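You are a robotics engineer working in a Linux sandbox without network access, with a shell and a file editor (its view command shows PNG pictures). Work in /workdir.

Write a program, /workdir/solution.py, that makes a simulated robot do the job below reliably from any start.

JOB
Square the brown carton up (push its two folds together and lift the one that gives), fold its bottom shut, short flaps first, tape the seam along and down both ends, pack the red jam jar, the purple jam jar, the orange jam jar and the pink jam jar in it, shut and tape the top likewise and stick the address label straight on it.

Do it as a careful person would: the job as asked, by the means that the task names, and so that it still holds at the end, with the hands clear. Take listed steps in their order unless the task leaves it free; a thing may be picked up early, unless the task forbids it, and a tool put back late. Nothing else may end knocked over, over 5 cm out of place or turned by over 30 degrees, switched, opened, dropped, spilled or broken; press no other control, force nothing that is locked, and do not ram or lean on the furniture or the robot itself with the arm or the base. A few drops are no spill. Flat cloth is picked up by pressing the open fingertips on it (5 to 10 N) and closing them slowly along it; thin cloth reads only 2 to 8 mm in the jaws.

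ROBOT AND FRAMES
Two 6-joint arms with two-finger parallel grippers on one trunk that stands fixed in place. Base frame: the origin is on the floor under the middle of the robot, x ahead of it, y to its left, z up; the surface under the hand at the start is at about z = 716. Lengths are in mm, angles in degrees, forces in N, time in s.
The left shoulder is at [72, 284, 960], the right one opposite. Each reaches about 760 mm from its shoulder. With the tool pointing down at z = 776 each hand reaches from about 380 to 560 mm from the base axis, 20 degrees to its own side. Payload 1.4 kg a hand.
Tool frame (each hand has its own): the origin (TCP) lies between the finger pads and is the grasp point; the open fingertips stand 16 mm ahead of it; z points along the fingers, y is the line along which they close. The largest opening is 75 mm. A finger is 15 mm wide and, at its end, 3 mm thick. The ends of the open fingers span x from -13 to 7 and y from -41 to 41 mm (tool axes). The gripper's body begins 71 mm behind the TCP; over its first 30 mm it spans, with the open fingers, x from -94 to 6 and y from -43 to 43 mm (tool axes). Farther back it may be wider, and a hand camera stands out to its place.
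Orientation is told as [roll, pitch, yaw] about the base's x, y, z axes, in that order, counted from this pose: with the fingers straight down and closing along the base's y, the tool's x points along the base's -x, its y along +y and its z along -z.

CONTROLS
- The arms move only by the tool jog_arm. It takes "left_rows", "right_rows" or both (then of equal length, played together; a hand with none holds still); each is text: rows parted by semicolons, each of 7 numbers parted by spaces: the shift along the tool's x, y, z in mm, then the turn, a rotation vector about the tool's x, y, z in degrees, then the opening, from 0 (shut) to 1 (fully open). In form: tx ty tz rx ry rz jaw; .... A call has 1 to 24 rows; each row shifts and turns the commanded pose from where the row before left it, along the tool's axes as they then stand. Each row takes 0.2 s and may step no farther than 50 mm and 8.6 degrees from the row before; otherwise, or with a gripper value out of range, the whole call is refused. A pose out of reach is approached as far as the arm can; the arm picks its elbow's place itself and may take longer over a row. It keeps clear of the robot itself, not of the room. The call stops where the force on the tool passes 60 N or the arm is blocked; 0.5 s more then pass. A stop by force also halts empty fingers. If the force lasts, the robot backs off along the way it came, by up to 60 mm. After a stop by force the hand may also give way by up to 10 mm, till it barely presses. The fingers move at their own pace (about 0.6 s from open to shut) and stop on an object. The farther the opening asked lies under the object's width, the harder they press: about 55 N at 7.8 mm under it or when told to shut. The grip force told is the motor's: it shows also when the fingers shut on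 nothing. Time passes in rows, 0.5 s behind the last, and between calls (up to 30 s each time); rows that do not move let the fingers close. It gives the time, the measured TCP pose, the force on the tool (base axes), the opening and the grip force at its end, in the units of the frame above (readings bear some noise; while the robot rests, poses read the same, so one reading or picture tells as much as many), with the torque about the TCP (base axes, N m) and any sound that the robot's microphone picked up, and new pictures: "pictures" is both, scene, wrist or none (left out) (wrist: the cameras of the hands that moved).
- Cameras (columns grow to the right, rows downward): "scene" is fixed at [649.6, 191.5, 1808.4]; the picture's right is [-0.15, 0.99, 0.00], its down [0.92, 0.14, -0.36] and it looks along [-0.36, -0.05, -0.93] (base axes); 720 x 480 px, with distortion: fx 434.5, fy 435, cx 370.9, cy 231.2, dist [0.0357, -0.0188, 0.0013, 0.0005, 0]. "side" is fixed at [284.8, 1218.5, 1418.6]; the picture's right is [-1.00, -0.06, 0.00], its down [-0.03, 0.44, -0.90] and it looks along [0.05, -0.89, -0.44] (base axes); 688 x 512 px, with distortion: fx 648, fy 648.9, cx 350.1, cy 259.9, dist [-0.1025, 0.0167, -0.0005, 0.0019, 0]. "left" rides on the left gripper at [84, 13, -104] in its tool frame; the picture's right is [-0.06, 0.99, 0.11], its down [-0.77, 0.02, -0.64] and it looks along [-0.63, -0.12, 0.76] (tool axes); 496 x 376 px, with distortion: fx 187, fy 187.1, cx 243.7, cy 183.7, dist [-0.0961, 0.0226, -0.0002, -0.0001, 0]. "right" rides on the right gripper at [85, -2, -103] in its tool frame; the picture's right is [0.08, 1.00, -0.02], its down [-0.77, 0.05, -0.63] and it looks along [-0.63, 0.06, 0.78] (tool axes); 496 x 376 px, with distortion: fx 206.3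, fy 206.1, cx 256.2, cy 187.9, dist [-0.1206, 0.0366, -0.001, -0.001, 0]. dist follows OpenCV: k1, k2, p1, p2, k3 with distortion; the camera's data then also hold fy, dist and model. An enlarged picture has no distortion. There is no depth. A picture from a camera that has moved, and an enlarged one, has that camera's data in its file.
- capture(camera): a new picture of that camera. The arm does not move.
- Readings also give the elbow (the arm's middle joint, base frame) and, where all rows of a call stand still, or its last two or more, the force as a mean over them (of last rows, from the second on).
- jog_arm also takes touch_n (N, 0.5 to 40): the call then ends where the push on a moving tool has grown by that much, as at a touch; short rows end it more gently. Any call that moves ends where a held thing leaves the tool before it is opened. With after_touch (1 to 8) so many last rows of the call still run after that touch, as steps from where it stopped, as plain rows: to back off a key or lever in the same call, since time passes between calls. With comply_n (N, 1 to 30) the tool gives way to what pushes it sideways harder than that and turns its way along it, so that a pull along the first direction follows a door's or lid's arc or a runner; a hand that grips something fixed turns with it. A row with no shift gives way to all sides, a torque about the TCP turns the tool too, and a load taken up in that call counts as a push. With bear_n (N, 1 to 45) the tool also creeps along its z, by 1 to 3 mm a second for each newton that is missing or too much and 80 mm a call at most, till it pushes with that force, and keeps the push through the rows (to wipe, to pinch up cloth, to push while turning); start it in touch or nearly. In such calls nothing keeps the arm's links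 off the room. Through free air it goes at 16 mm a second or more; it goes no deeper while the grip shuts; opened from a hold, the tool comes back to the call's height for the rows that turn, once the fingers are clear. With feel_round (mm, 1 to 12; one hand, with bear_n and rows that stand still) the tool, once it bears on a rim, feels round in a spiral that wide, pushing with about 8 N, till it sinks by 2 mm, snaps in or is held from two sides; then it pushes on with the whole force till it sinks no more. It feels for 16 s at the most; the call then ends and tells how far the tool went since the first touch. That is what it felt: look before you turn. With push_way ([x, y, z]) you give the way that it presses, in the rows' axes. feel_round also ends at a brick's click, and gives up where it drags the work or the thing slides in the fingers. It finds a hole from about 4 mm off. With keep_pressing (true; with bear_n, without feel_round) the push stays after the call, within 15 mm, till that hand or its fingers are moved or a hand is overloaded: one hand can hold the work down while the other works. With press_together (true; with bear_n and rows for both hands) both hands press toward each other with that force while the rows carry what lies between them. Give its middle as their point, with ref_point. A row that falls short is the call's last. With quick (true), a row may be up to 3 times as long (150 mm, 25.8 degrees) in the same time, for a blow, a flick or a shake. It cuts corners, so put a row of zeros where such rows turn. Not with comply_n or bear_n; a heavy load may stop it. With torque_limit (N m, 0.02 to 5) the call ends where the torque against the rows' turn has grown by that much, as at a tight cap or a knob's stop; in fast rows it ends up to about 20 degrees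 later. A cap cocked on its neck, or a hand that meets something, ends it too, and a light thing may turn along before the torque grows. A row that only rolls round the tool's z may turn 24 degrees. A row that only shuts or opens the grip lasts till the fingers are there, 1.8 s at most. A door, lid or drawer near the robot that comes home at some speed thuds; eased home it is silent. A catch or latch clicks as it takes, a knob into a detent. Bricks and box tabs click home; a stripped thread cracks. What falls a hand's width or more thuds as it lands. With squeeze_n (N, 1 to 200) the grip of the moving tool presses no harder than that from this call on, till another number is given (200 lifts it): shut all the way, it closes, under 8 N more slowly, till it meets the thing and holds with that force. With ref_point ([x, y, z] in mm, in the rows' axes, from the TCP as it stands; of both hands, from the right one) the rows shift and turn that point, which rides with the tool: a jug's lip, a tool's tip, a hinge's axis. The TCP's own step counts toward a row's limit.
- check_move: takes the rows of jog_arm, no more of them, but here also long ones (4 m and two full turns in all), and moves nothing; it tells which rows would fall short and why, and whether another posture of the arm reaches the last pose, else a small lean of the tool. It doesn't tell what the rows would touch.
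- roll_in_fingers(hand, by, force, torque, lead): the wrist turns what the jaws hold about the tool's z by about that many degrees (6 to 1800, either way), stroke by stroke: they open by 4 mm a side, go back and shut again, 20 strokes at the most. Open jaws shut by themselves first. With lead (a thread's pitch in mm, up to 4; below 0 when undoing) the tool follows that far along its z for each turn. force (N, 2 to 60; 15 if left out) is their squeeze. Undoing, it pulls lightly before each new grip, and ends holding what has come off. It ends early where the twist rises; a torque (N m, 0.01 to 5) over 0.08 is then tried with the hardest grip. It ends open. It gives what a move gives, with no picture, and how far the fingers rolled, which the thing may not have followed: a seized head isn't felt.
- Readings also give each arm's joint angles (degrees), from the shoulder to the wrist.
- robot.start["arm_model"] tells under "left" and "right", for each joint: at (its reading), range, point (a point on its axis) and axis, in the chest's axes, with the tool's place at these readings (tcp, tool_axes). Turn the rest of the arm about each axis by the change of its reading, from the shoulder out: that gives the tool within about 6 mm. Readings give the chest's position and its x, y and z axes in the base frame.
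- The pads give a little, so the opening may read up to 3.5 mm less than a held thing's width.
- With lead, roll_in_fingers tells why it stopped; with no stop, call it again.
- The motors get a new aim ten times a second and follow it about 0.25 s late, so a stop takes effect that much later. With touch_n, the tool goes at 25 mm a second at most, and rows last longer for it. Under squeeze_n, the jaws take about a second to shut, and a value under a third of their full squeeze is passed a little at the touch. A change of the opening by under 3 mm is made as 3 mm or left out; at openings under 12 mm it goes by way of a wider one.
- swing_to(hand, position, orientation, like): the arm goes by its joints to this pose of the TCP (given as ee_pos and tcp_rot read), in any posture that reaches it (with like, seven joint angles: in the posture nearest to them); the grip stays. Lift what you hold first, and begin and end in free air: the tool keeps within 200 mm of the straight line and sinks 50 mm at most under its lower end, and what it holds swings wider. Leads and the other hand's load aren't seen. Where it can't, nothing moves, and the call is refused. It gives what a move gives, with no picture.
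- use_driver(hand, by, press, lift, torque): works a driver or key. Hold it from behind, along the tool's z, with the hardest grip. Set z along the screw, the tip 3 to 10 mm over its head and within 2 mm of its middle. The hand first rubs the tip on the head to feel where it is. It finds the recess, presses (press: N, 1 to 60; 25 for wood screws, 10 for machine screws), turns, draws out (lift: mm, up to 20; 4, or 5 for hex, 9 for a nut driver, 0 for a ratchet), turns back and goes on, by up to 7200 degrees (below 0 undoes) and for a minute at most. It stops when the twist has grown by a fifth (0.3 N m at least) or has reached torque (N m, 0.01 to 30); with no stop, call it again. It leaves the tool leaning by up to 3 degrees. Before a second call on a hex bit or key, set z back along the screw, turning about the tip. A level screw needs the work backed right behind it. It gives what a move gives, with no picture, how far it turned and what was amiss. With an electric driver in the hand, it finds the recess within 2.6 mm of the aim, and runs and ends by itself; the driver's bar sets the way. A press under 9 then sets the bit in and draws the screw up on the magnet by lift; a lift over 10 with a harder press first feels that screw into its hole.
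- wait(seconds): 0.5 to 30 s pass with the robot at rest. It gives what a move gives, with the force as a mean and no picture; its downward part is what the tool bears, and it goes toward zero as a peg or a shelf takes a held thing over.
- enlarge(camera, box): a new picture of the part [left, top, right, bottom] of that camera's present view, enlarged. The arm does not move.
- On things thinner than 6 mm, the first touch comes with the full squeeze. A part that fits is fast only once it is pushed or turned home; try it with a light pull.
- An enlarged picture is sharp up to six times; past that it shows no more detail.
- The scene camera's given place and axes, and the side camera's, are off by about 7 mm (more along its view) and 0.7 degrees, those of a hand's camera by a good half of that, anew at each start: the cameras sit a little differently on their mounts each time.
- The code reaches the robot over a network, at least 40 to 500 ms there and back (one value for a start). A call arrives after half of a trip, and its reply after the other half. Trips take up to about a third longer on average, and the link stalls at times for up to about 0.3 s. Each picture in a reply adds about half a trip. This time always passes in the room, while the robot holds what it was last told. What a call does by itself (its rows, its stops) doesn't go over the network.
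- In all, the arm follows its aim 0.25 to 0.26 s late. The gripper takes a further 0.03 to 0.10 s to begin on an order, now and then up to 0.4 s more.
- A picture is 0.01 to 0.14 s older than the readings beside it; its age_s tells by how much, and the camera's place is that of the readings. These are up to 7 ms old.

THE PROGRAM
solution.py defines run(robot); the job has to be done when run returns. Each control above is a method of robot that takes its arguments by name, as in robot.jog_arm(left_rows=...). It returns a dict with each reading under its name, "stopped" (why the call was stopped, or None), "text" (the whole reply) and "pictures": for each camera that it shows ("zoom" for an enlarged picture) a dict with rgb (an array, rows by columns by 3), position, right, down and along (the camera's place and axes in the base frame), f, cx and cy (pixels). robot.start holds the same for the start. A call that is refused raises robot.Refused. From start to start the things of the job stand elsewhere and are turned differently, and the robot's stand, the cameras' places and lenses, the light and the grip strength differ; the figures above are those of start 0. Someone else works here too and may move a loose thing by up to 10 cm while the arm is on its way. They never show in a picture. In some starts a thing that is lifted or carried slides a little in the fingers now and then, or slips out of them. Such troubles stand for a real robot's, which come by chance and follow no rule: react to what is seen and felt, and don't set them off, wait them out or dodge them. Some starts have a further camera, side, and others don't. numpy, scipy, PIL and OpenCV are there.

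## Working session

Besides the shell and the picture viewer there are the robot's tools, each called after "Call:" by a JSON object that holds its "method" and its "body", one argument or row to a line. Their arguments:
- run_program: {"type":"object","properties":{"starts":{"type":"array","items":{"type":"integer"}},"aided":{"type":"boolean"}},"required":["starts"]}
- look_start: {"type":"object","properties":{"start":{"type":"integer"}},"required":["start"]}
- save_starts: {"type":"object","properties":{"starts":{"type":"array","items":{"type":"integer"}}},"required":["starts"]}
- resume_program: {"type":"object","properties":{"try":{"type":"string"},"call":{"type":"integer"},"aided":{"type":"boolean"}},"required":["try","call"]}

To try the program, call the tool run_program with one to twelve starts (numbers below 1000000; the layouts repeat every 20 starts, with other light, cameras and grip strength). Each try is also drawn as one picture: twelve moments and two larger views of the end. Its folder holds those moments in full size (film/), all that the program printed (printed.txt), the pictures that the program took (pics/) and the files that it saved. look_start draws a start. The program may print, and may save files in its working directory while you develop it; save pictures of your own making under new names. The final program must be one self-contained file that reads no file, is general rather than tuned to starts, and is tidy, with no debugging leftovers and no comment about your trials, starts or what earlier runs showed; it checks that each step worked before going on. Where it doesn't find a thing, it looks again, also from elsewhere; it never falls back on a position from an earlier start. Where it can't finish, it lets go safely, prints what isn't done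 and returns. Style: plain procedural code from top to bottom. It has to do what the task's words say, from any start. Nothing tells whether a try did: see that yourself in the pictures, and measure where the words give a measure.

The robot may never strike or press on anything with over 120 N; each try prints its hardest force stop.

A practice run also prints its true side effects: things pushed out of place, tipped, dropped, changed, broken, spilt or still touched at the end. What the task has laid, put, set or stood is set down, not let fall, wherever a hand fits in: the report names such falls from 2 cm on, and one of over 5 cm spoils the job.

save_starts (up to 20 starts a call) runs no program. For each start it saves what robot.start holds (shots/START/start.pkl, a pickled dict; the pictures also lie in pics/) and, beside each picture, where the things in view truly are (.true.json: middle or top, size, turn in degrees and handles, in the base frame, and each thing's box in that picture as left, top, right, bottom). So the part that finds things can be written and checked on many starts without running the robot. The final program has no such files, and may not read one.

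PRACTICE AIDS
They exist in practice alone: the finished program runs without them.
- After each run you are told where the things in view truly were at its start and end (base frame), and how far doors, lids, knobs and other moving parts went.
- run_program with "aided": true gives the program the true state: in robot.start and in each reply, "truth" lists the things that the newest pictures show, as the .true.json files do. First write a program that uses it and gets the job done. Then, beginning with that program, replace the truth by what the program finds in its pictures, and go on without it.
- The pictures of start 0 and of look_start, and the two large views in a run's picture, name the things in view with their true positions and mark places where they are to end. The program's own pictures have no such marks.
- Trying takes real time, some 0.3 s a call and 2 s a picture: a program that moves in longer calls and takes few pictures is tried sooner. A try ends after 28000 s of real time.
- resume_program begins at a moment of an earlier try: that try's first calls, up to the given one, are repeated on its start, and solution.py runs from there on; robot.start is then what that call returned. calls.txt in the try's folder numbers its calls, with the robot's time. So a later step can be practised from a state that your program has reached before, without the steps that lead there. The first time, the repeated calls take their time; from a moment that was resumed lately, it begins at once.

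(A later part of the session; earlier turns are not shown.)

```bash
cd /workdir && ls && ls runs | tail -30 && cat /tmp/synth.txt | tail -80
```

```text
__pycache__
dev
mk
out
pics
runs
shots
solution.py
src
start0
v
098_start89
098_start90
098_start91
098_start92
098_start97
098_start98
099_start101
099_start102
099_start103
099_start104
099_start105
099_start106
099_start107
099_start108
099_start109
099_start111
099_start67
099_start90
100_start110
100_start112
100_start113
100_start114
100_start115
100_start116
100_start117
100_start118
100_start119
100_start120
100_start131
100_start140
0 30s seed 1 stand(262,-571,-2) c(515,74,-124) g(485,293,-7) l(470,450,-1) t(378,-380) j22 j22 j22 j22 |loo spot (430,-20,28) 30 park (328,420,-76) 30 |rea g34 |squ [10]flat goal (520,90,-95) 30 [10]y 25.0 18.0 [55, 57, 59] |sta pinch right 52 10 25 |shu [85]seam 0 0 |tur |shu [167]seam 0 0 |ret g121 [213]gun back (0,0,0) |lay |pre
1 30s seed 1 stand(280,-618,2) c(496,10,-91) g(476,268,3) l(523,433,27) t(485,-364) j21 j22 j22 j21 |loo spot (440,0,32) 30 park (296,372,72) 30 |rea g93 |squ [10]flat goal (510,80,-90) 30 [10]y 75.0 18.0 [21, 33, 54] |sta pinch right 52 15 25 |shu [85]seam 0 0 |tur |shu [166]seam 0 0 |ret g73 [212]gun back (0,0,0) |lay |pre
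2 36s seed 1 stand(147,-573,2) c(349,112,-109) g(358,322,6) l(353,508,-19) t(322,-314) j21 j22 j22 j22 |loo spot (400,0,40) 30 park (248,388,128) 25 |rea g31 |squ [10]flat goal (460,50,-70) 22 [10]y 25.0 18.0 [25, 46, 49] |sta pinch left 60 0 25 |shu [85]seam 0 0 |tur |shu [169]seam 0 0 |ret g134 [216]gun back (0,0,0) |lay |pre
3 23s seed 1 stand(173,-645,-3) c(393,-10,-115) g(404,189,-3) l(427,341,-15) t(322,-431) j22 j22 j22 j22 |loo spot (420,-50,32) 30 park (264,340,88) 30 |rea g19 |squ [10]flat goal (470,-30,-75) 27 [10]y 25.0 18.0 [26, 48, 56] |sta pinch left 52 0 25 |shu [84]seam 0 0 |tur |shu [168]seam 0 0 |ret g63 [214]gun back (0,0,0) |lay |pre
4 44s seed 1 stand(263,-552,-3) c(446,81,-89) g(495,282,4) l(552,447,-6) t(403,-349) j20 j22 j20 j18 |loo spot (420,-40,28) 30 park (392,484,-44) 30 |rea g38 |squ [10]flat goal (500,90,-85) 30 [10]y 25.0 18.0 [59, 58, 55] |sta pinch right 52 20 25 |shu [85]seam 0 0 |tur |shu [168]seam 0 0 |ret g127 [216]gun back (0,0,0) |lay |pre
5 71s seed 1 stand(228,-492,-4) c(455,132,-103) g(473,323,-4) l(488,472,-4) t(488,-260) j22 j22 j22 j22 |loo spot (420,-10,28) 30 park (344,580,-52) 30 |rea g28 |squ [11]flat goal (520,180,-85) 28 [11]y 25.0 18.0 [41, 33, 48] |sta pinch right 52 15 25 |shu [88]seam 0 0 |tur |shu [172]seam 0 0 |ret g141 [221]gun back (0,0,0) |lay |pre
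6 73s seed 1 stand(287,-682,-4) c(426,-122,-81) g(507,139,0) l(555,328,-19) t(487,-481) j21 j21 j21 j21 |loo spot (430,-50,28) 20 park (344,308,56) 30 |rea g91 |squ [10]flat goal (470,-50,-70) 30 [10]y 95.0 5.0 [16, 52, 43] |sta pinch left 52 0 25 |shu [82]seam 0 0 |tur |shu [165]seam 0 0 |ret g-4 [211]gun back (0,0,0) |lay |pre
7 51s seed 1 stand(230,-594,-0) c(450,36,-108) g(454,286,1) l(461,438,-8) t(444,-374) j22 j22 j22 j22 |loo spot (430,-40,28) 30 park (296,324,80) 30 |rea g69 |squ [10]flat goal (520,80,-95) 30 [10]y 25.0 18.0 [46, 49, 56] |sta pinch right 52 10 25 |shu [85]seam 0 0 |tur |shu [167]seam 0 0 |ret g136 [213]gun back (0,0,0) |lay |pre
8 25s seed 1 stand(266,-564,-4) c(522,11,-98) g(518,262,-11) l(490,412,8) t(458,-410) j22 j22 j22 j22 |loo spot (430,-30,32) 30 park (344,452,-68) 29 |rea g91 |squ [10]flat goal (490,50,-85) 30 [10]y 25.0 18.0 [49, 55, 55] |sta pinch left 52 20 25 |shu [82]seam 0 0 |tur |shu [165]seam 0 0 |ret g102 [212]gun back (0,0,0) |lay |pre
9 53s seed 1 stand(212,-522,2) c(374,164,-81) g(420,356,5) l(429,516,19) t(490,-219) j22 j22 j22 j21 |loo spot (410,40,36) 30 park (248,500,-52) 30 |rea g26 |squ [10]flat goal (500,210,-85) 16 [10]y 50.0 5.0 [21, 30, 27] [32]~lean r 19 |sta pinch right 52 15 25 |shu [85]seam 0 0 |tur |shu [168]seam 0 0 |ret g119 [215]gun back (0,0,0) |lay |pre
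10 42s seed 1 stand(278,-588,1) c(422,82,-90) g(464,285,-1) l(450,451,37) t(453,-299) j22 j21 j22 j22 |loo spot (440,-20,32) 30 park (312,580,-60) 19 |rea g43 |squ [11]flat goal (510,160,-85) 30 [11]y -50.0 18.0 [20, 32, 57] |sta pinch right 52 15 24 |shu [87]seam 0 0 |tur |shu [171]seam 0 0 |ret g111 [220]gun back (0,0,0) |lay |pre
11 38s seed 1 stand(146,-656,-0) c(359,13,-91) g(372,211,-19) l(374,352,-1) t(379,-474) j22 j21 j21 j22 |loo spot (390,-50,40) 23 park (504,500,-44) 30 |rea g53 |squ [10]flat goal (460,-30,-75) 25 [10]y 25.0 18.0 [64, 57, 56] |sta pinch left 52 0 25 |shu [83]seam 0 0 |tur [124]~lean l 19 |shu [169]seam 0 0 |ret g74 [219]gun back (0,0,0) |lay |pre
12 33s seed 1 stand(140,-521,2) c(321,96,-81) g(332,350,2) l(284,519,-2) t(318,-299) j21 j20 j20 j21 |loo spot (400,70,44) 27 park (488,500,96) 30 |rea g90 |squ [16]flat goal (470,60,-70) 27 [16]y 25.0 18.0 [31, 53, 47] |sta pinch left 60 0 25 |shu [91]seam 0 0 |tur [129]~lean l 22 [133]~lean r 20 |shu [173]seam 0 0 |ret g106 [221]gun back (10,0,0) |lay |pre
13 32s seed 1 stand(132,-660,-4) c(299,-16,-100) g(317,178,-1) l(331,325,6) t(359,-416) j22 j22 j22 j22 |loo spot (380,-60,40) 14 park (536,372,-60) 30 |rea g29 |squ [16]flat goal (430,-20,-70) -9 [16]y 75.0 5.0 [17, 48, 51] |sta pinch left 68 0 10 |shu [90]seam 0 0 |tur [129]~lean l 39 [129]LIMIT left [ -55.1   13.5  134.1   10.3   69.2 -121.1] [130]LIMIT left [ -55.4   18.1  132.2   10.6   68.7 -122. ] |shu [175]seam 0 0 |ret g75 [223]gun back (15,0,0) |lay |pre
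14 26s seed 1 stand(244,-662,-1) c(411,-8,-77) g(444,200,14) l(515,387,-32) t(391,-431) j22 j22 j22 j22 |loo spot (430,-40,28) 30 park (296,372,72) 30 |rea g36 |squ [10]flat goal (480,20,-70) 30 [10]y 25.0 18.0 [47, 53, 46] |sta pinch left 52 0 25 |shu [83]seam 0 0 |tur |shu [165]seam 0 0 |ret g53 [211]gun back (0,0,0) |lay |pre
15 35s seed 1 stand(239,-569,-0) c(456,71,-67) g(432,305,0) l(477,469,-4) t(516,-334) j22 j22 j19 j20 |loo spot (420,-30,28) 30 park (312,484,-36) 30 |rea g80 |squ [10]flat goal (470,110,-70) 30 [10]y 25.0 18.0 [46, 45, 43] |sta pinch left 52 0 25 |shu [82]seam 0 0 |tur |shu [167]seam 0 0 |ret g148 [216]gun back (0,0,0) |lay |pre
16 28s seed 1 stand(149,-515,4) c(290,151,-94) g(322,368,8) l(392,560,-16) t(373,-269) j21 j21 j21 j21 |loo spot (410,30,36) 30 park (232,500,-52) 30 |rea g49 |squ [15]flat goal (470,140,-70) 30 [15]y 25.0 18.0 [40, 43, 49] |sta pinch left 52 5 24 |shu [89]seam 0 0 |tur |shu [172]seam 0 0 |ret g176 [219]gun back (10,0,0) |lay |pre
17 26s seed 1 stand(269,-658,0) c(474,-14,-90) g(490,207,1) l(435,382,-26) t(530,-421) j17 j19 j9 j22 |loo spot (430,-40,28) 30 park (552,516,-44) 28 |rea g60 |squ [10]flat goal (500,30,-85) 30 [10]y 25.0 18.0 [21, 47, 53] |sta pinch left 52 15 25 |shu [83]seam 0 0 |tur |shu [167]seam 0 0 |ret g56 [216]gun back (0,0,0) |lay |pre
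18 36s seed 1 stand(278,-502,-3) c(477,149,-114) g(480,330,-1) l(559,476,28) t(470,-250) j22 j20 j22 j21 |loo spot (440,0,32) 29 park (376,564,-36) 30 |rea g9 |squ [10]flat goal (500,180,-85) 26 [10]y 25.0 18.0 [53, 32, 35] [34]~lean r 18 |sta pinch right 52 15 24 |shu [87]seam 0 0 |tur |shu [172]seam 0 0 |ret g134 [221]gun back (0,0,0) |lay |pre
19 35s seed 1 stand(283,-544,2) c(439,130,-87) g(486,353,-7) l(452,533,-2) t(443,-265) j20 j22 j22 j22 |loo spot (440,0,28) 30 park (312,500,-68) 20 |rea g67 |squ [10]flat goal (520,190,-85) 25 [10]y 75.0 18.0 [27, 20, 41] [33]~lean r 18 |sta pinch right 52 15 25 |shu [86]seam 0 0 |tur |shu [169]seam 0 0 |ret g161 [217]gun back (0,0,0) |lay |pre
0 31s seed 2 stand(230,-557,-5) c(487,70,-127) g(466,289,-9) l(458,447,-3) t(331,-379) j22 j22 j22 j22 |loo spot (430,-20,28) 30 park (312,372,-84) 30 |rea g34 |squ [10]flat goal (520,90,-95) 30 [10]y 25.0 18.0 [57, 58, 59] |sta pinch right 52 10 25 |shu [86]seam 0 0 |tur |shu [169]seam 0 0 |ret g119 [215]gun back (0,0,0) |lay |pre
1 23s seed 2 stand(288,-583,-1) c(505,23,-94) g(497,281,1) l(551,444,24) t(476,-351) j21 j22 j22 j21 |loo spot (450,-10,32) 30 park (376,468,-36) 30 |rea g93 |squ [10]flat goal (530,80,-80) 30 [10]y 75.0 18.0 [20, 30, 41] |sta pinch left 52 20 25 |shu [83]seam 0 0 |tur |shu [168]seam 0 0 |ret g96 [217]gun back (0,0,0) |lay |pre
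2 27s seed 2 stand(179,-601,2) c(382,85,-109) g(391,294,6) l(387,481,-19) t(354,-341) j22 j22 j22 j22 |loo spot (410,-40,36) 30 park (216,516,-44) 30 |rea g31 |squ [10]flat goal (460,60,-70) 28 [10]y 25.0 18.0 [28, 48, 49] |sta pinch left 60 0 25 |shu [85]seam 0 0 |tur |shu [171]seam 0 0 |ret g143 [220]gun back (0,0,0) |lay |pre
3 32s seed 2 stand(253,-621,-4) c(473,2,-116) g(488,201,-4) l(513,353,-15) t(396,-418) j22 j22 j22 j22 |loo spot (420,-30,28) 30 park (376,452,-60) 30 |rea g19 |squ [10]flat goal (500,40,-90) 30 [10]y 25.0 18.0 [43, 59, 58] |sta pinch right 52 20 25 |shu [86]seam 0 0 |tur |shu [170]seam 0 0 |ret g40 [219]gun back (0,0,0) |lay |pre
4 29s seed 2 stand(211,-528,1) c(389,133,-86) g(425,336,7) l(472,505,-2) t(372,-299) j20 j22 j20 j19 |loo spot (420,-40,28) 30 park (312,500,-36) 30 |rea g38 |squ [10]flat goal (490,120,-75) 30 [10]y 25.0 18.0 [58, 49, 49] |sta pinch left 44 10 25 |shu [82]seam 0 0 |tur |shu [167]seam 0 0 |ret g188 [216]gun back (0,0,0) |lay |pre
5 35s seed 2 stand(274,-644,2) c(489,33,-97) g(485,225,2) l(484,374,2) t(567,-353) j17 j21 j21 j22 |loo spot (440,-20,28) 30 park (312,372,72) 30 |rea g28 |squ [10]flat goal (520,60,-90) 30 [10]y 25.0 18.0 [22, 36, 36] |sta pinch right 52 20 25 |shu [85]seam 0 0 |tur |shu [167]seam 0 0 |ret g52 [214]gun back (0,0,0) |lay |pre
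6 23s seed 2 stand(267,-612,4) c(414,6,-73) g(458,275,8) l(480,469,-11) t(523,-342) j21 j21 j21 j22 |loo spot (430,-40,28) 30 park (312,468,-36) 30 |rea g91 |squ [10]flat goal (480,90,-70) 30 [10]y 75.0 5.0 [14, 48, 37] |sta pinch left 52 0 25 |shu [82]seam 0 0 |tur |shu [167]seam 0 0 |ret g125 [216]gun back (0,0,0) |lay |pre
7 33s seed 2 stand(167,-591,3) c(384,63,-105) g(372,313,4) l(371,465,-5) t(402,-347) j22 j22 j22 j22 |loo spot (410,-30,28) 29 park (216,516,-44) 27 |rea g69 |squ [11]flat goal (520,90,-95) 30 [11]y 25.0 18.0 [49, 38, 54] |sta pinch right 52 10 25 |shu [87]seam 0 0 |tur |shu [172]seam 0 0 |ret g170 [222]gun back (0,0,0) |lay |pre
8 26s seed 2 stand(282,-554,-3) c(539,27,-97) g(531,279,-11) l(502,427,9) t(481,-394) j22 j22 j22 j22 |loo spot (440,-10,36) 28 park (360,452,-76) 29 |rea g91 |squ [10]flat goal (510,60,-80) 30 [10]y 25.0 18.0 [47, 54, 49] |sta pinch left 44 15 24 |shu [82]seam 0 0 |tur [125]~lean r 20 |shu [165]seam 0 0 |ret g97 [212]gun back (0,0,0) |lay |pre
9 23s seed 2 stand(168,-573,1) c(332,108,-82) g(381,299,5) l(391,459,18) t(445,-277) j22 j22 j22 j21 |loo spot (410,10,32) 30 park (216,516,-36) 30 |rea g26 |squ [11]flat goal (480,150,-70) 26 [11]y 50.0 5.0 [22, 44, 35] |sta pinch left 52 5 24 |shu [84]seam 0 0 |tur |shu [169]seam 0 0 |ret g111 [219]gun back (0,0,0) |lay |pre
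10 28s seed 2 stand(243,-553,-1) c(391,97,-93) g(442,298,-4) l(436,464,34) t(404,-285) j22 j22 j22 j22 |loo spot (420,-20,28) 30 park (296,580,-60) 19 |rea g43 |squ [11]flat goal (490,150,-75) 30 [11]y -25.0 18.0 [26, 22, 32] |sta pinch left 44 15 24 |shu [83]seam 0 0 |tur |shu [167]seam 0 0 |ret g129 [216]gun back (0,0,0) |lay |pre
11 26s seed 2 stand(196,-614,-3) c(412,35,-94) g(434,232,-21) l(442,373,-4) t(408,-453) j22 j21 j21 j22 |loo spot (420,-40,32) 30 park (296,436,-68) 30 |rea g53 |squ [10]flat goal (480,40,-80) 30 [10]y 25.0 18.0 [58, 59, 56] |sta pinch left 52 10 25 |shu [83]seam 0 0 |tur |shu [168]seam 0 0 |ret g86 [216]gun back (0,0,0) |lay |pre
12 29s seed 2 stand(217,-631,-1) c(402,-31,-84) g(426,222,-0) l(386,393,-5) t(379,-425) j21 j18 j20 j22 |loo spot (430,-40,28) 30 park (536,532,-44) 30 |rea g90 |squ [10]flat goal (470,10,-70) 30 [10]y 25.0 18.0 [29, 54, 49] |sta pinch left 60 0 25 |shu [83]seam 0 0 |tur |shu [167]seam 0 0 |ret g85 [216]gun back (0,0,0) |lay |pre
13 41s seed 2 stand(231,-549,-1) c(401,105,-98) g(410,299,1) l(419,447,8) t(477,-293) j22 j22 j22 j22 |loo spot (420,-20,36) 30 park (280,484,-68) 22 |rea g29 |squ [10]flat goal (490,170,-85) 20 [10]y 25.0 18.0 [25, 30, 52] |sta pinch right 52 15 24 |shu [86]seam 0 0 |tur |shu [170]seam 0 0 |ret g127 [219]gun back (0,0,0) |lay |pre
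14 45s seed 2 stand(136,-606,-5) c(307,31,-81) g(353,237,10) l(435,420,-35) t(261,-389) j22 j22 j5 j21 |loo spot (410,10,40) 27 park (312,324,-84) 30 |rea g36 |squ [10]flat goal (450,-80,-70) 16 [10]y 75.0 18.0 [41, 55, 42] |sta pinch left 68 0 25 |shu [83]seam 0 0 |tur [125]~lean r 18 |shu [165]seam 0 0 |ret g63 [211]gun back (0,0,0) |lay |pre
15 48s seed 2 stand(275,-681,4) c(493,-5,-63) g(452,226,4) l(486,392,1) t(581,-406) j17 j21 j3 j7 |loo spot (440,-20,32) 30 park (344,404,-76) 30 |rea g80 |squ [10]flat goal (480,20,-75) 30 [10]y 25.0 18.0 [36, 44, 48] |sta pinch left 52 0 25 |shu [82]seam 0 0 |tur |shu [165]seam 0 0 |ret g55 [212]gun back (0,0,0) |lay |pre
16 48s seed 2 stand(276,-544,-2) c(429,90,-99) g(481,302,2) l(570,487,-21) t(471,-336) j20 j21 j21 j21 |loo spot (440,-30,32) 30 park (392,500,-36) 30 |rea g49 |squ [10]flat goal (510,110,-90) 30 [10]y 25.0 18.0 [44, 34, 54] |sta pinch right 52 15 25 |shu [85]seam 0 0 |tur |shu [169]seam 0 0 |ret g136 [218]gun back (0,0,0) |lay |pre
17 55s seed 2 stand(266,-545,2) c(468,109,-89) g(480,330,2) l(421,504,-25) t(533,-297) j18 j22 j14 j22 |loo spot (430,-30,28) 30 park (280,436,80) 23 |rea g60 |squ [10]flat goal (510,150,-85) 30 [10]y 25.0 18.0 [22, 46, 47] |sta pinch right 52 20 25 |shu [85]seam 0 0 |tur |shu [168]seam 0 0 |ret g168 [215]gun back (0,0,0) |lay |pre
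18 36s seed 2 stand(287,-570,2) c(475,120,-109) g(462,300,4) l(529,453,33) t(500,-278) j22 j20 j21 j20 |loo spot (440,30,32) 27 park (344,548,-36) 30 |rea g9 |squ [10]flat goal (500,160,-85) 30 [10]y 25.0 18.0 [53, 37, 34] |sta pinch right 52 20 25 |shu [87]seam 0 0 |tur |shu [171]seam 0 0 |ret g76 [219]gun back (0,0,0) |lay |pre
19 31s seed 2 stand(237,-631,2) c(397,40,-87) g(444,263,-7) l(410,443,-2) t(401,-355) j20 j22 j22 j22 |loo spot (430,-30,28) 30 park (264,532,-52) 26 |rea g67 |squ [11]flat goal (500,100,-75) 30 [11]y 75.0 18.0 [33, 54, 40] |sta pinch left 52 10 25 |shu [83]seam 0 0 |tur |shu [167]seam 0 0 |ret g108 [215]gun back (0,0,0) |lay |pre
0 43s seed 3 stand(234,-578,-2) c(486,75,-123) g(453,293,-6) l(436,451,0) t(355,-381) j22 j22 j22 j22 |loo spot (430,-20,28) 30 park (312,372,-84) 30 |rea g34 |squ [10]flat goal (520,90,-95) 30 [10]y 25.0 18.0 [58, 59, 59] |sta pinch right 52 10 25 |shu [85]seam 0 0 |tur |shu [167]seam 0 0 |ret g125 [213]gun back (0,0,0) |lay |pre
1 22s seed 3 stand(188,-650,-2) c(403,-52,-95) g(400,206,-1) l(458,367,23) t(366,-425) j21 j22 j22 j21 |loo spot (430,-40,28) 30 park (296,292,-100) 30 |rea g93 |squ [10]flat goal (480,-20,-75) 30 [10]y 50.0 18.0 [19, 62, 55] |sta pinch left 52 0 25 |shu [85]seam 0 0 |tur |shu [167]seam 0 0 |ret g83 [213]gun back (0,0,0) |lay |pre
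2 34s seed 3 stand(249,-549,4) c(446,153,-107) g(449,363,8) l(439,549,-17) t(430,-274) j22 j22 j22 j22 |loo spot (420,20,32) 30 park (264,484,-60) 30 |rea g31 |squ [10]flat goal (500,190,-85) 29 [10]y 25.0 18.0 [28, 39, 31] |sta pinch right 52 15 25 |shu [87]seam 0 0 |tur |shu [171]seam 0 0 |ret g147 [218]gun back (0,0,0) |lay |pre
3 31s seed 3 stand(156,-607,2) c(373,66,-109) g(365,265,2) l(374,419,-9) t(344,-360) j22 j22 j22 j22 |loo spot (410,-30,36) 30 park (488,564,-36) 30 |rea g19 |squ [10]flat goal (460,60,-70) 21 [10]y 25.0 18.0 [39, 54, 54] |sta pinch left 60 0 25 |shu [85]seam 0 0 |tur |shu [171]seam 0 0 |ret g119 [220]gun back (0,0,0) |lay |pre
4 28s seed 3 stand(216,-510,-2) c(398,136,-88) g(442,337,5) l(495,504,-4) t(366,-295) j20 j22 j20 j19 |loo spot (420,-40,28) 30 park (312,500,-36) 30 |rea g38 |squ [10]flat goal (490,130,-75) 30 [10]y 25.0 18.0 [58, 49, 48] |sta pinch left 44 10 24 |shu [82]seam 0 0 |tur |shu [167]seam 0 0 |ret g187 [216]gun back (0,0,0) |lay |pre
5 39s seed 3 stand(242,-552,-1) c(459,97,-100) g(466,289,-1) l(474,438,-1) t(513,-293) j21 j22 j22 j22 |loo spot (430,-30,28) 30 park (312,548,-44) 30 |rea g28 |squ [11]flat goal (520,150,-85) 30 [11]y 25.0 18.0 [37, 36, 43] |sta pinch right 52 20 25 |shu [87]seam 0 0 |tur |shu [171]seam 0 0 |ret g127 [220]gun back (0,0,0) |lay |pre
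6 31s seed 3 stand(130,-630,-4) c(273,-58,-81) g(353,203,1) l(401,392,-19) t(336,-417) j21 j21 j22 j21 |loo spot (400,-30,40) 17 park (248,500,-52) 30 |rea g91 |squ [11]flat goal (490,0,-90) 20 [11]y 95.0 5.0 [15, 61, 21] |sta pinch left 52 10 7 |shu [84]seam 0 0 |tur [124]~lean l 21 |shu [169]seam 0 0 |ret g61 [218]gun back (0,0,0) |lay |pre
7 40s seed 3 stand(228,-555,1) c(446,86,-107) g(443,336,2) l(447,488,-7) t(449,-324) j22 j22 j22 j22 |loo spot (430,-40,28) 30 park (280,340,80) 30 |rea g69 |squ [10]flat goal (520,130,-90) 30 [10]y 25.0 18.0 [49, 46, 54] |sta pinch right 52 15 25 |shu [86]seam 0 0 |tur |shu [169]seam 0 0 |ret g187 [215]gun back (0,0,0) |lay |pre
8 40s seed 3 stand(237,-580,3) c(489,53,-91) g(456,302,-5) l(412,447,15) t(474,-372) j22 j22 j22 j22 |loo spot (420,-40,32) 30 park (264,260,80) 30 |rea g91 |squ [10]flat goal (500,80,-90) 30 |sta pinch right 52 15 25 |shu [81]seam 0 0 |tur |shu [164]seam 0 0 |ret g147 [211]gun back (0,0,0) |lay |pre
9 39s seed 3 stand(160,-678,4) c(325,19,-79) g(365,212,7) l(367,372,21) t(455,-360) j22 j22 j22 j22 |loo spot (410,-20,36) 25 park (568,452,-52) 30 |rea g26 |squ [10]flat goal (480,70,-70) 29 [10]y 75.0 18.0 [19, 52, 34] |sta pinch left 60 0 25 |shu [85]seam 0 0 |tur |shu [170]seam 0 0 |ret g65 [218]gun back (0,0,0) |lay |pre
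10 40s seed 3 stand(208,-499,1) c(351,167,-91) g(394,370,-1) l(381,536,36) t(379,-215) j22 j21 j22 j22 |loo spot (420,80,40) 30 park (248,484,-60) 25 |rea g43 |squ [10]flat goal (500,190,-80) 26 [10]y -25.0 18.0 [27, 18, 16] |sta pinch right 52 20 24 |shu [86]seam 0 0 |tur [129]~lean r 19 |shu [169]seam 0 0 |ret g101 [215]gun back (0,0,0) |lay |pre
11 30s seed 3 stand(146,-577,1) c(357,100,-90) g(366,298,-17) l(365,439,0) t(387,-387) j22 j21 j21 j22 |loo spot (400,30,44) 28 park (200,516,-44) 30 |rea g53 |squ [11]flat goal (460,40,-70) 24 [11]y 25.0 18.0 [67, 59, 54] |sta pinch left 52 0 25 |shu [87]seam 0 0 |tur [130]~lean r 19 |shu [170]seam 0 0 |ret g81 [219]gun back (0,0,0) |lay |pre
12 27s seed 3 stand(213,-618,0) c(398,-12,-83) g(419,241,0) l(377,411,-4) t(380,-407) j21 j19 j20 j22 |loo spot (420,-30,28) 30 park (520,548,-44) 30 |rea g90 |squ [10]flat goal (470,30,-70) 30 [10]y 25.0 18.0 [30, 54, 48] |sta pinch left 60 0 25 |shu [84]seam 0 0 |tur |shu [168]seam 0 0 |ret g90 [216]gun back (0,0,0) |lay |pre
13 42s seed 3 stand(227,-597,2) c(393,80,-95) g(391,275,5) l(390,423,12) t(492,-312) j22 j22 j22 j22 |loo spot (410,-20,36) 30 park (504,580,-44) 25 |rea g29 |squ [10]flat goal (480,150,-80) 19 [10]y 0.0 18.0 [33, 33, 51] |sta pinch right 52 20 19 |shu [86]seam 0 0 |tur |shu [171]seam 0 0 |ret g106 [220]gun back (0,0,0) |lay |pre
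14 42s seed 3 stand(277,-547,2) c(440,127,-75) g(463,337,16) l(525,528,-29) t(441,-295) j22 j22 j22 j22 |loo spot (440,-30,32) 30 park (344,548,-36) 30 |rea g36 |squ [10]flat goal (510,160,-85) 30 [10]y 25.0 18.0 [42, 42, 46] |sta pinch right 52 20 25 |shu [86]seam 0 0 |tur |shu [170]seam 0 0 |ret g167 [219]gun back (0,0,0) |lay |pre
15 41s seed 3 stand(254,-514,-2) c(474,110,-69) g(458,345,-2) l(510,507,-6) t(520,-297) j22 j22 j19 j21 |loo spot (420,-30,28) 30 park (328,532,-36) 30 |rea g80 |squ [10]flat goal (500,150,-80) 30 [10]y 25.0 18.0 [42, 43, 45] |sta pinch right 52 25 25 |shu [85]seam 0 0 |tur |shu [169]seam 0 0 |ret g183 [218]gun back (0,0,0) |lay |pre
16 24s seed 3 stand(289,-679,4) c(440,-4,-94) g(472,213,8) l(542,405,-16) t(523,-424) j21 j20 j21 j20 |loo spot (450,-20,36) 30 park (344,420,-36) 30 |rea g49 |squ [10]flat goal (490,30,-85) 30 [10]y 25.0 18.0 [33, 36, 55] |sta pinch left 44 15 23 |shu [82]seam 0 0 |tur [127]~lean r 19 |shu [167]seam 0 0 |ret g35 [215]gun back (0,0,0) |lay |pre
17 39s seed 3 stand(279,-649,4) c(483,25,-86) g(486,247,4) l(421,417,-22) t(564,-378) j15 j18 j2 j22 |loo spot (440,20,32) 30 park (536,548,-36) 29 |rea g60 |squ [10]flat goal (510,60,-90) 30 [10]y 25.0 18.0 [21, 35, 50] |sta pinch right 52 20 25 |shu [85]seam 0 0 |tur |shu [169]seam 0 0 |ret g32 [218]gun back (0,0,0) |lay |pre
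18 29s seed 3 stand(283,-537,4) c(466,164,-108) g(449,344,5) l(513,498,34) t(501,-233) j22 j20 j20 j19 |loo spot (440,10,32) 28 park (328,580,-36) 30 |rea g9 |squ [10]flat goal (500,180,-90) 22 [10]y 0.0 18.0 [56, 46, 26] |sta pinch right 52 10 25 |shu [86]seam 0 0 |tur |shu [170]seam 0 0 |ret g141 [219]gun back (0,0,0) |lay |pre
19 39s seed 3 stand(156,-517,-2) c(322,125,-91) g(388,343,-12) l(369,525,-7) t(295,-269) j15 j19 j22 j22 |loo spot (430,20,32) 30 park (216,548,-44) 24 |rea g67 |squ [10]flat goal (520,120,-85) 30 [10]y 75.0 18.0 [34, 59, 47] |sta pinch right 52 20 25 |shu [86]seam 0 0 |tur |shu [170]seam 0 0 |ret g150 [218]gun back (0,0,0) |lay |pre
```

```bash
cd /workdir && cat runs/100_start119/printed.txt | head -50; wc runs/100_start119/log.txt; cat dev/f; cat dev/l; cat dev/ver; wc src/*
```

```text
Could not pack the red jam jar: the hand is held back.
The left arm keeps its count for now: it found no way there; nothing moved
Could not shut and tape the top: the flap does not fold.
The carton is packed, taped and labelled.
  464  3020 24320 runs/100_start119/log.txt
#!/bin/bash
# usage: f run start nth before [after]   (terse log round the nth TROUBLE)
cd /workdir; dev/t "$@" | grep -v "~lean\|HANDS" | sed 's/ ytrs ([-0-9,]*)//; s/([-0-9_,]*)(/(/; s/ ERR.*//; s/  */ /g; s/ hand : row [0-9]* //; s/the arm would meet the other arm/MEET/; s/shut_and_tape:[0-9]* //; s/ g2[12]\..*//' | cut -c1-150
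#!/bin/bash
# usage: l run from starts...
r=$1; f=$2; shift; shift
for s in "$@"; do echo "== $s"; awk -v f=$f '{n=substr($1,2)+0} n>=f' /workdir/runs/${r}_start$s/log.txt | grep -v -E "sight|calib|lid |renew" | cut -c1-230 | sed 's/ t-\?0 r-\?0//g; s/-0\([,) ]\)/0\1/g; s/nan/_/g; s/ t90 r-\?0//'; done
#!/bin/bash
# usage: ver RUN starts... : bottom taped (scene, right), top taped (scene, right), end (scene)
r=$1; shift; a=()
for s in "$@"; do
 f=runs/${r}_start$s/log.txt
 n1=$(grep "===== 5 " $f | sed 's/\].*//;s/\[//'); n2=$(grep "===== 12 " $f | sed 's/\].*//;s/\[//'); n3=$(grep " see " $f | tail -1 | sed 's/\].*//;s/\[//')
 a+=("$r/$s:$((n1-2)),$n1,$((n2-2)),$n2,$n3")
done
python3 dev/vz.py 10 196 140 "${a[@]}"
   202   1177   7645 src/a_arm.py
   331   1980  15512 src/b_motion.py
   427   2933  21410 src/c_vision.py
   155   1099   8694 src/d_survey.py
   140    863   6014 src/e_plan.py
   173   1197   9303 src/f_square.py
   391   2469  19223 src/g_fold.py
   193   1371  10712 src/h_tape.py
   103    707   5551 src/i_pack.py
   124    858   6519 src/j_label.py
   101    436   3908 src/k_job.py
  2340  15090 114491 total
```

```bash
cd /workdir && dev/f 100 119 1 40 90
```

```text
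[214] gun (299.9,451.3,87.2) 0.83 0.93 0.16
[218] @ taken
[222] >> heard: rip
[222] @ press roller (-116,1,9) F (4,-1,-1) R (19,9,53)
[223] >> heard: rip
[224] >> heard: rip, rip
[225] @ half roller (-42,0,62) F (1,0,-7) R (23,8,50)
[228] >> heard: rip, rip, rip, rip
[229] >> heard: rip, rip
[230] >> heard: rip
[231] @ wall roller (115,1,35) F (-5,0,0) R (-2,-50,52)
[233] >> heard: rip
[234] >> heard: snap
[234] @ cut roller (108,5,3) F (-4,0,0) R (-3,-50,52)
[243] @ laid g60.0 ['rip', 'snap']
[249] see 3 (392,103,847) y33 sk90 (90,90,89,90) (0.89,0.81) 
[249] ===== 5 turn the carton over 1037
[253] see 3 (391,102,847) y34 sk89 (90,90,89,90) (0.70,0.71) 
[263] see 3 (423,124,774) y24 t91 r0 sk92 (0,0,0,1) (0.64,0.63) 
[266] feeler (0,1,3)
[267] ===== 6 set the carton straight 1114
[271] see 3 (423,124,773) y24 t91 r0 sk92 (1,0,0,1) (0.67,0.66) 
[275] see 3 (424,124,773) y24 t91 r0 sk92 (13,-1,3,-2) (0.56,0.60) 
[279] @ both L(546,95,145) F(0,0,-1) g3 R(361,9,140) F(0,-1,0) g3
[280] @ trued L(535,87,145) F(1,-1,-2) g3 R(366,-28,141) F(0,0,0) g3
[287] see 3 (411,97,772) y33 sk92 (14,0,0,-1) (0.89) 
[287] ===== 7 pack the red jam jar 1176
[289] tray (0.94,452.00,-240.00,27.00,196.00)
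[297] jams (118,29,-122)56 (464,-183)(80,156,-103)65 (426,-274)(45,-27,-119)54 (494,-283)(95,-11,-52)43 (6.30,6.81)
[297] grasp (60,0,0) 20
[299] LID 0.70 (398.0,-209.0,793.8,23.5)
[302] @ gripped g48.8 F (0,0,-1)
[306] see 2 (411,97,772) y33 sk92 (14,1,2,-1) (0.78,0.78) 
[309] see 2 (408,94,773) y33 t91 r0 sk91 (14,0,1,1) (0.80) 
[316] TROUBLE the hand is held back <lambda>:2316 pack_jar:2103 home_in:1184
[327] tray (0.93,452.00,-240.00,27.00,196.00)
[335] jams (117,28,-122)58 (464,-183)(80,155,-108)68 (426,-274)(44,-30,-123)54 (494,-283)(96,-11,-56)43 (6.39,6.88)
[335] grasp (60,0,0) 20
[337] LID 0.67 (397.0,-208.0,793.8,23.5)
[340] @ gripped g48.7 F (0,0,-1)
[344] see 2 (397,117,772) y35 t91 r0 sk90 (14,0,0,2) (0.87) 
[347] see 2 (396,117,772) y35 t91 r0 sk90 (14,1,-1,2) (0.92) 
[352] @ in g48.7 F (2,4,-10)
[355] @ out g62.7 F (0,0,1)
[356] LID 0.88 (456.9,116.1,795.3,23.5)
[356] ===== 8 pack the purple jam jar 1433
[359] tray (0.90,452.00,-240.00,27.00,196.00)
[367] jams (76,148,-86)77 (426,-274)(41,-27,-115)54 (494,-283)(93,-10,-50)44 (3.69,4.31)
[367] grasp (0,0,0) 22
[369] LID 0.77 (426.0,-278.0,793.8,24.0)
[372] @ gripped g48.4 F (0,0,0)
[376] see 2 (439,54,773) y22 t91 r0 sk90 (14,0,0,3) (0.13,0.88) 
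[379] see 2 (439,54,773) y22 t91 r0 sk90 (14,0,-1,3) (0.91) 
[385] @ in g48.4 F (3,-2,-7)
[388] @ out g62.4 F (1,0,0)
[393] ===== 9 pack the orange jam jar 1559
[396] tray (0.94,452.00,-240.00,27.00,196.00)
[405] jams (75,146,-78)81 (494,-283)(85,-2,-43)57 (1.47,2.94)
[405] grasp (0,0,0) 22
[407] LID 0.71 (464.0,-186.0,793.8,24.0)
[410] @ gripped g49.0 F (0,0,0)
[414] see 2 (439,85,773) y15 t91 r0 sk91 (13,-6,-1,5) (0.71,0.75) 
[417] see 2 (440,85,773) y15 t91 r0 sk91 (13,-6,0,5) (0.82) 
[423] @ in g49.0 F (0,3,-10)
[426] @ out g63.0 F (0,-1,1)
[427] LID 0.49 (418.7,49.6,795.3,21.0)
[427] ===== 10 pack the pink jam jar 1683
[430] tray (0.82,456.00,-248.00,27.00,196.00)
[431] grasp (0,0,0) 22
[433] LID 0.74 (498.0,-294.0,793.8,24.5)
[436] @ gripped g48.8 F (0,0,0)
[440] see 2 (444,27,773) y26 t91 r0 sk90 (13,-2,0,5) (0.17,0.69) 
[443] see 2 (443,27,773) y26 t92 r0 sk90 (13,-2,0,5) (0.70,0.07) 
[448] @ in g48.8 F (4,-2,-13)
[451] @ out g62.8 F (0,0,0)
[456] ===== 11 shut and tape the top 1788
[460] see 3 (445,51,773) y21 sk91 (14,-2,-3,-1) (0.73,0.72) 
[464] see 3 (446,52,773) y21 t91 r0 sk92 (14,-2,-2,-2) (0.44,0.43) 
[468] see 3 (446,51,773) y21 sk92 (16,-2,-3,-2) (0.70,0.73) 
[471] @ both L(568,16,151) F(1,-1,-2) g3 R(377,-61,143) F(0,1,-1) g3
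[472] @ trued L(535,83,149) F(2,-2,-2) g3 R(365,-31,142) F(0,2,-1) g3
[478] see 3 (410,92,772) y32 sk92 (16,0,-4,1) (0.76,0.77) 
[482] see 3 (410,95,773) y32 t91 r0 sk92 (31,-4,-6,-1) (0.58,0.57) 
[485] @ spread L(426,65,194) F(0,0,1) g0 R(479,-19,206) F(0,0,0) g0
[490] see 3 (412,88,773) y33 t89 r0 sk92 (32,-3,-6,1) (0.67,0.68) 
[496] fold 24 F5.0 lag 17 F(8,1,-5) F(-5,-1,-6)
[497] fold 24 F6.7 lag 15 F(10,1,-5) F(-6,-1,-6)
[498] fold 24 F8.2 lag 14 F(11,1,-6) F(-8,-1,-6)
[499] fold 24 F9.7 lag 13 F(12,1,-6) F(-9,-1,-6)
[500] fold 42 F10.0 lag 23 F(10,1,-6) F(-8,-1,-6)
[501] fold 42 F10.0 lag 23 F(10,1,-6) F(-8,-1,-6)
[502] fold 42 F10.0 lag 23 F(10,1,-6) F(-8,-1,-6)
[503] fold 42 F10.0 lag 23 F(10,1,-6) F(-8,-1,-6)
[503] TROUBLE the flap does not fold fold_flaps:1801 fold_short_flaps:1728 crease_near_flap:1718 fold:1700
[511] see 3 (423,93,772) y34 sk92 (33,1,-5,19) (0.66,0.68,0.64,0.68) 
[514] see 3 (424,93,772) y34 sk92 (33,1,-5,20) (0.67,0.66,0.58,0.61,0.60,0.66,0.66,0.61,0.64,0.63,0.67,0.66,0.58,0.61,0.60,0.65,0.67,0.59,0.61,0.61,0.
[517] see 3 (424,93,772) y34 sk92 (33,1,-4,20) (0.67,0.68,0.66,0.67,0.66,0.66,0.69,0.66,0.67,0.66,0.54,0.56,0.54,0.54,0.53,0.57,0.60,0.57,0.57,0.56,0.
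[520] see 3 (424,93,772) y34 sk92 (33,1,-5,20) (0.64,0.65,0.57,0.60,0.59,0.65,0.66,0.61,0.64,0.64,0.65,0.65,0.57,0.60,0.59,0.65,0.65,0.58,0.60,0.60,0.
[524] see 3 (424,93,772) y35 t91 r0 sk92 (33,1,-4,21) (0.65,0.65) 
[530] see 3 (419,90,772) y34 sk92 (33,-3,-6,21) (0.58,0.26) 
[534] @ spread L(442,51,182) F(0,0,1) g0 R(491,-23,207) F(0,0,0) g0
[539] see 3 (429,71,772) y36 t89 r0 sk91 (27,-3,-7,21) (0.54,0.53) 
[543] see 3 (430,70,772) y37 t89 r0 sk93 (27,0,-5,21) (0.45,0.53) 
[547] see 3 (431,69,772) y36 t88 r0 sk92 (27,-1,-6,21) (0.46,0.47) 
[551] see 3 (430,72,771) y37 sk93 (27,1,-5,21) (0.57,0.57) 
```

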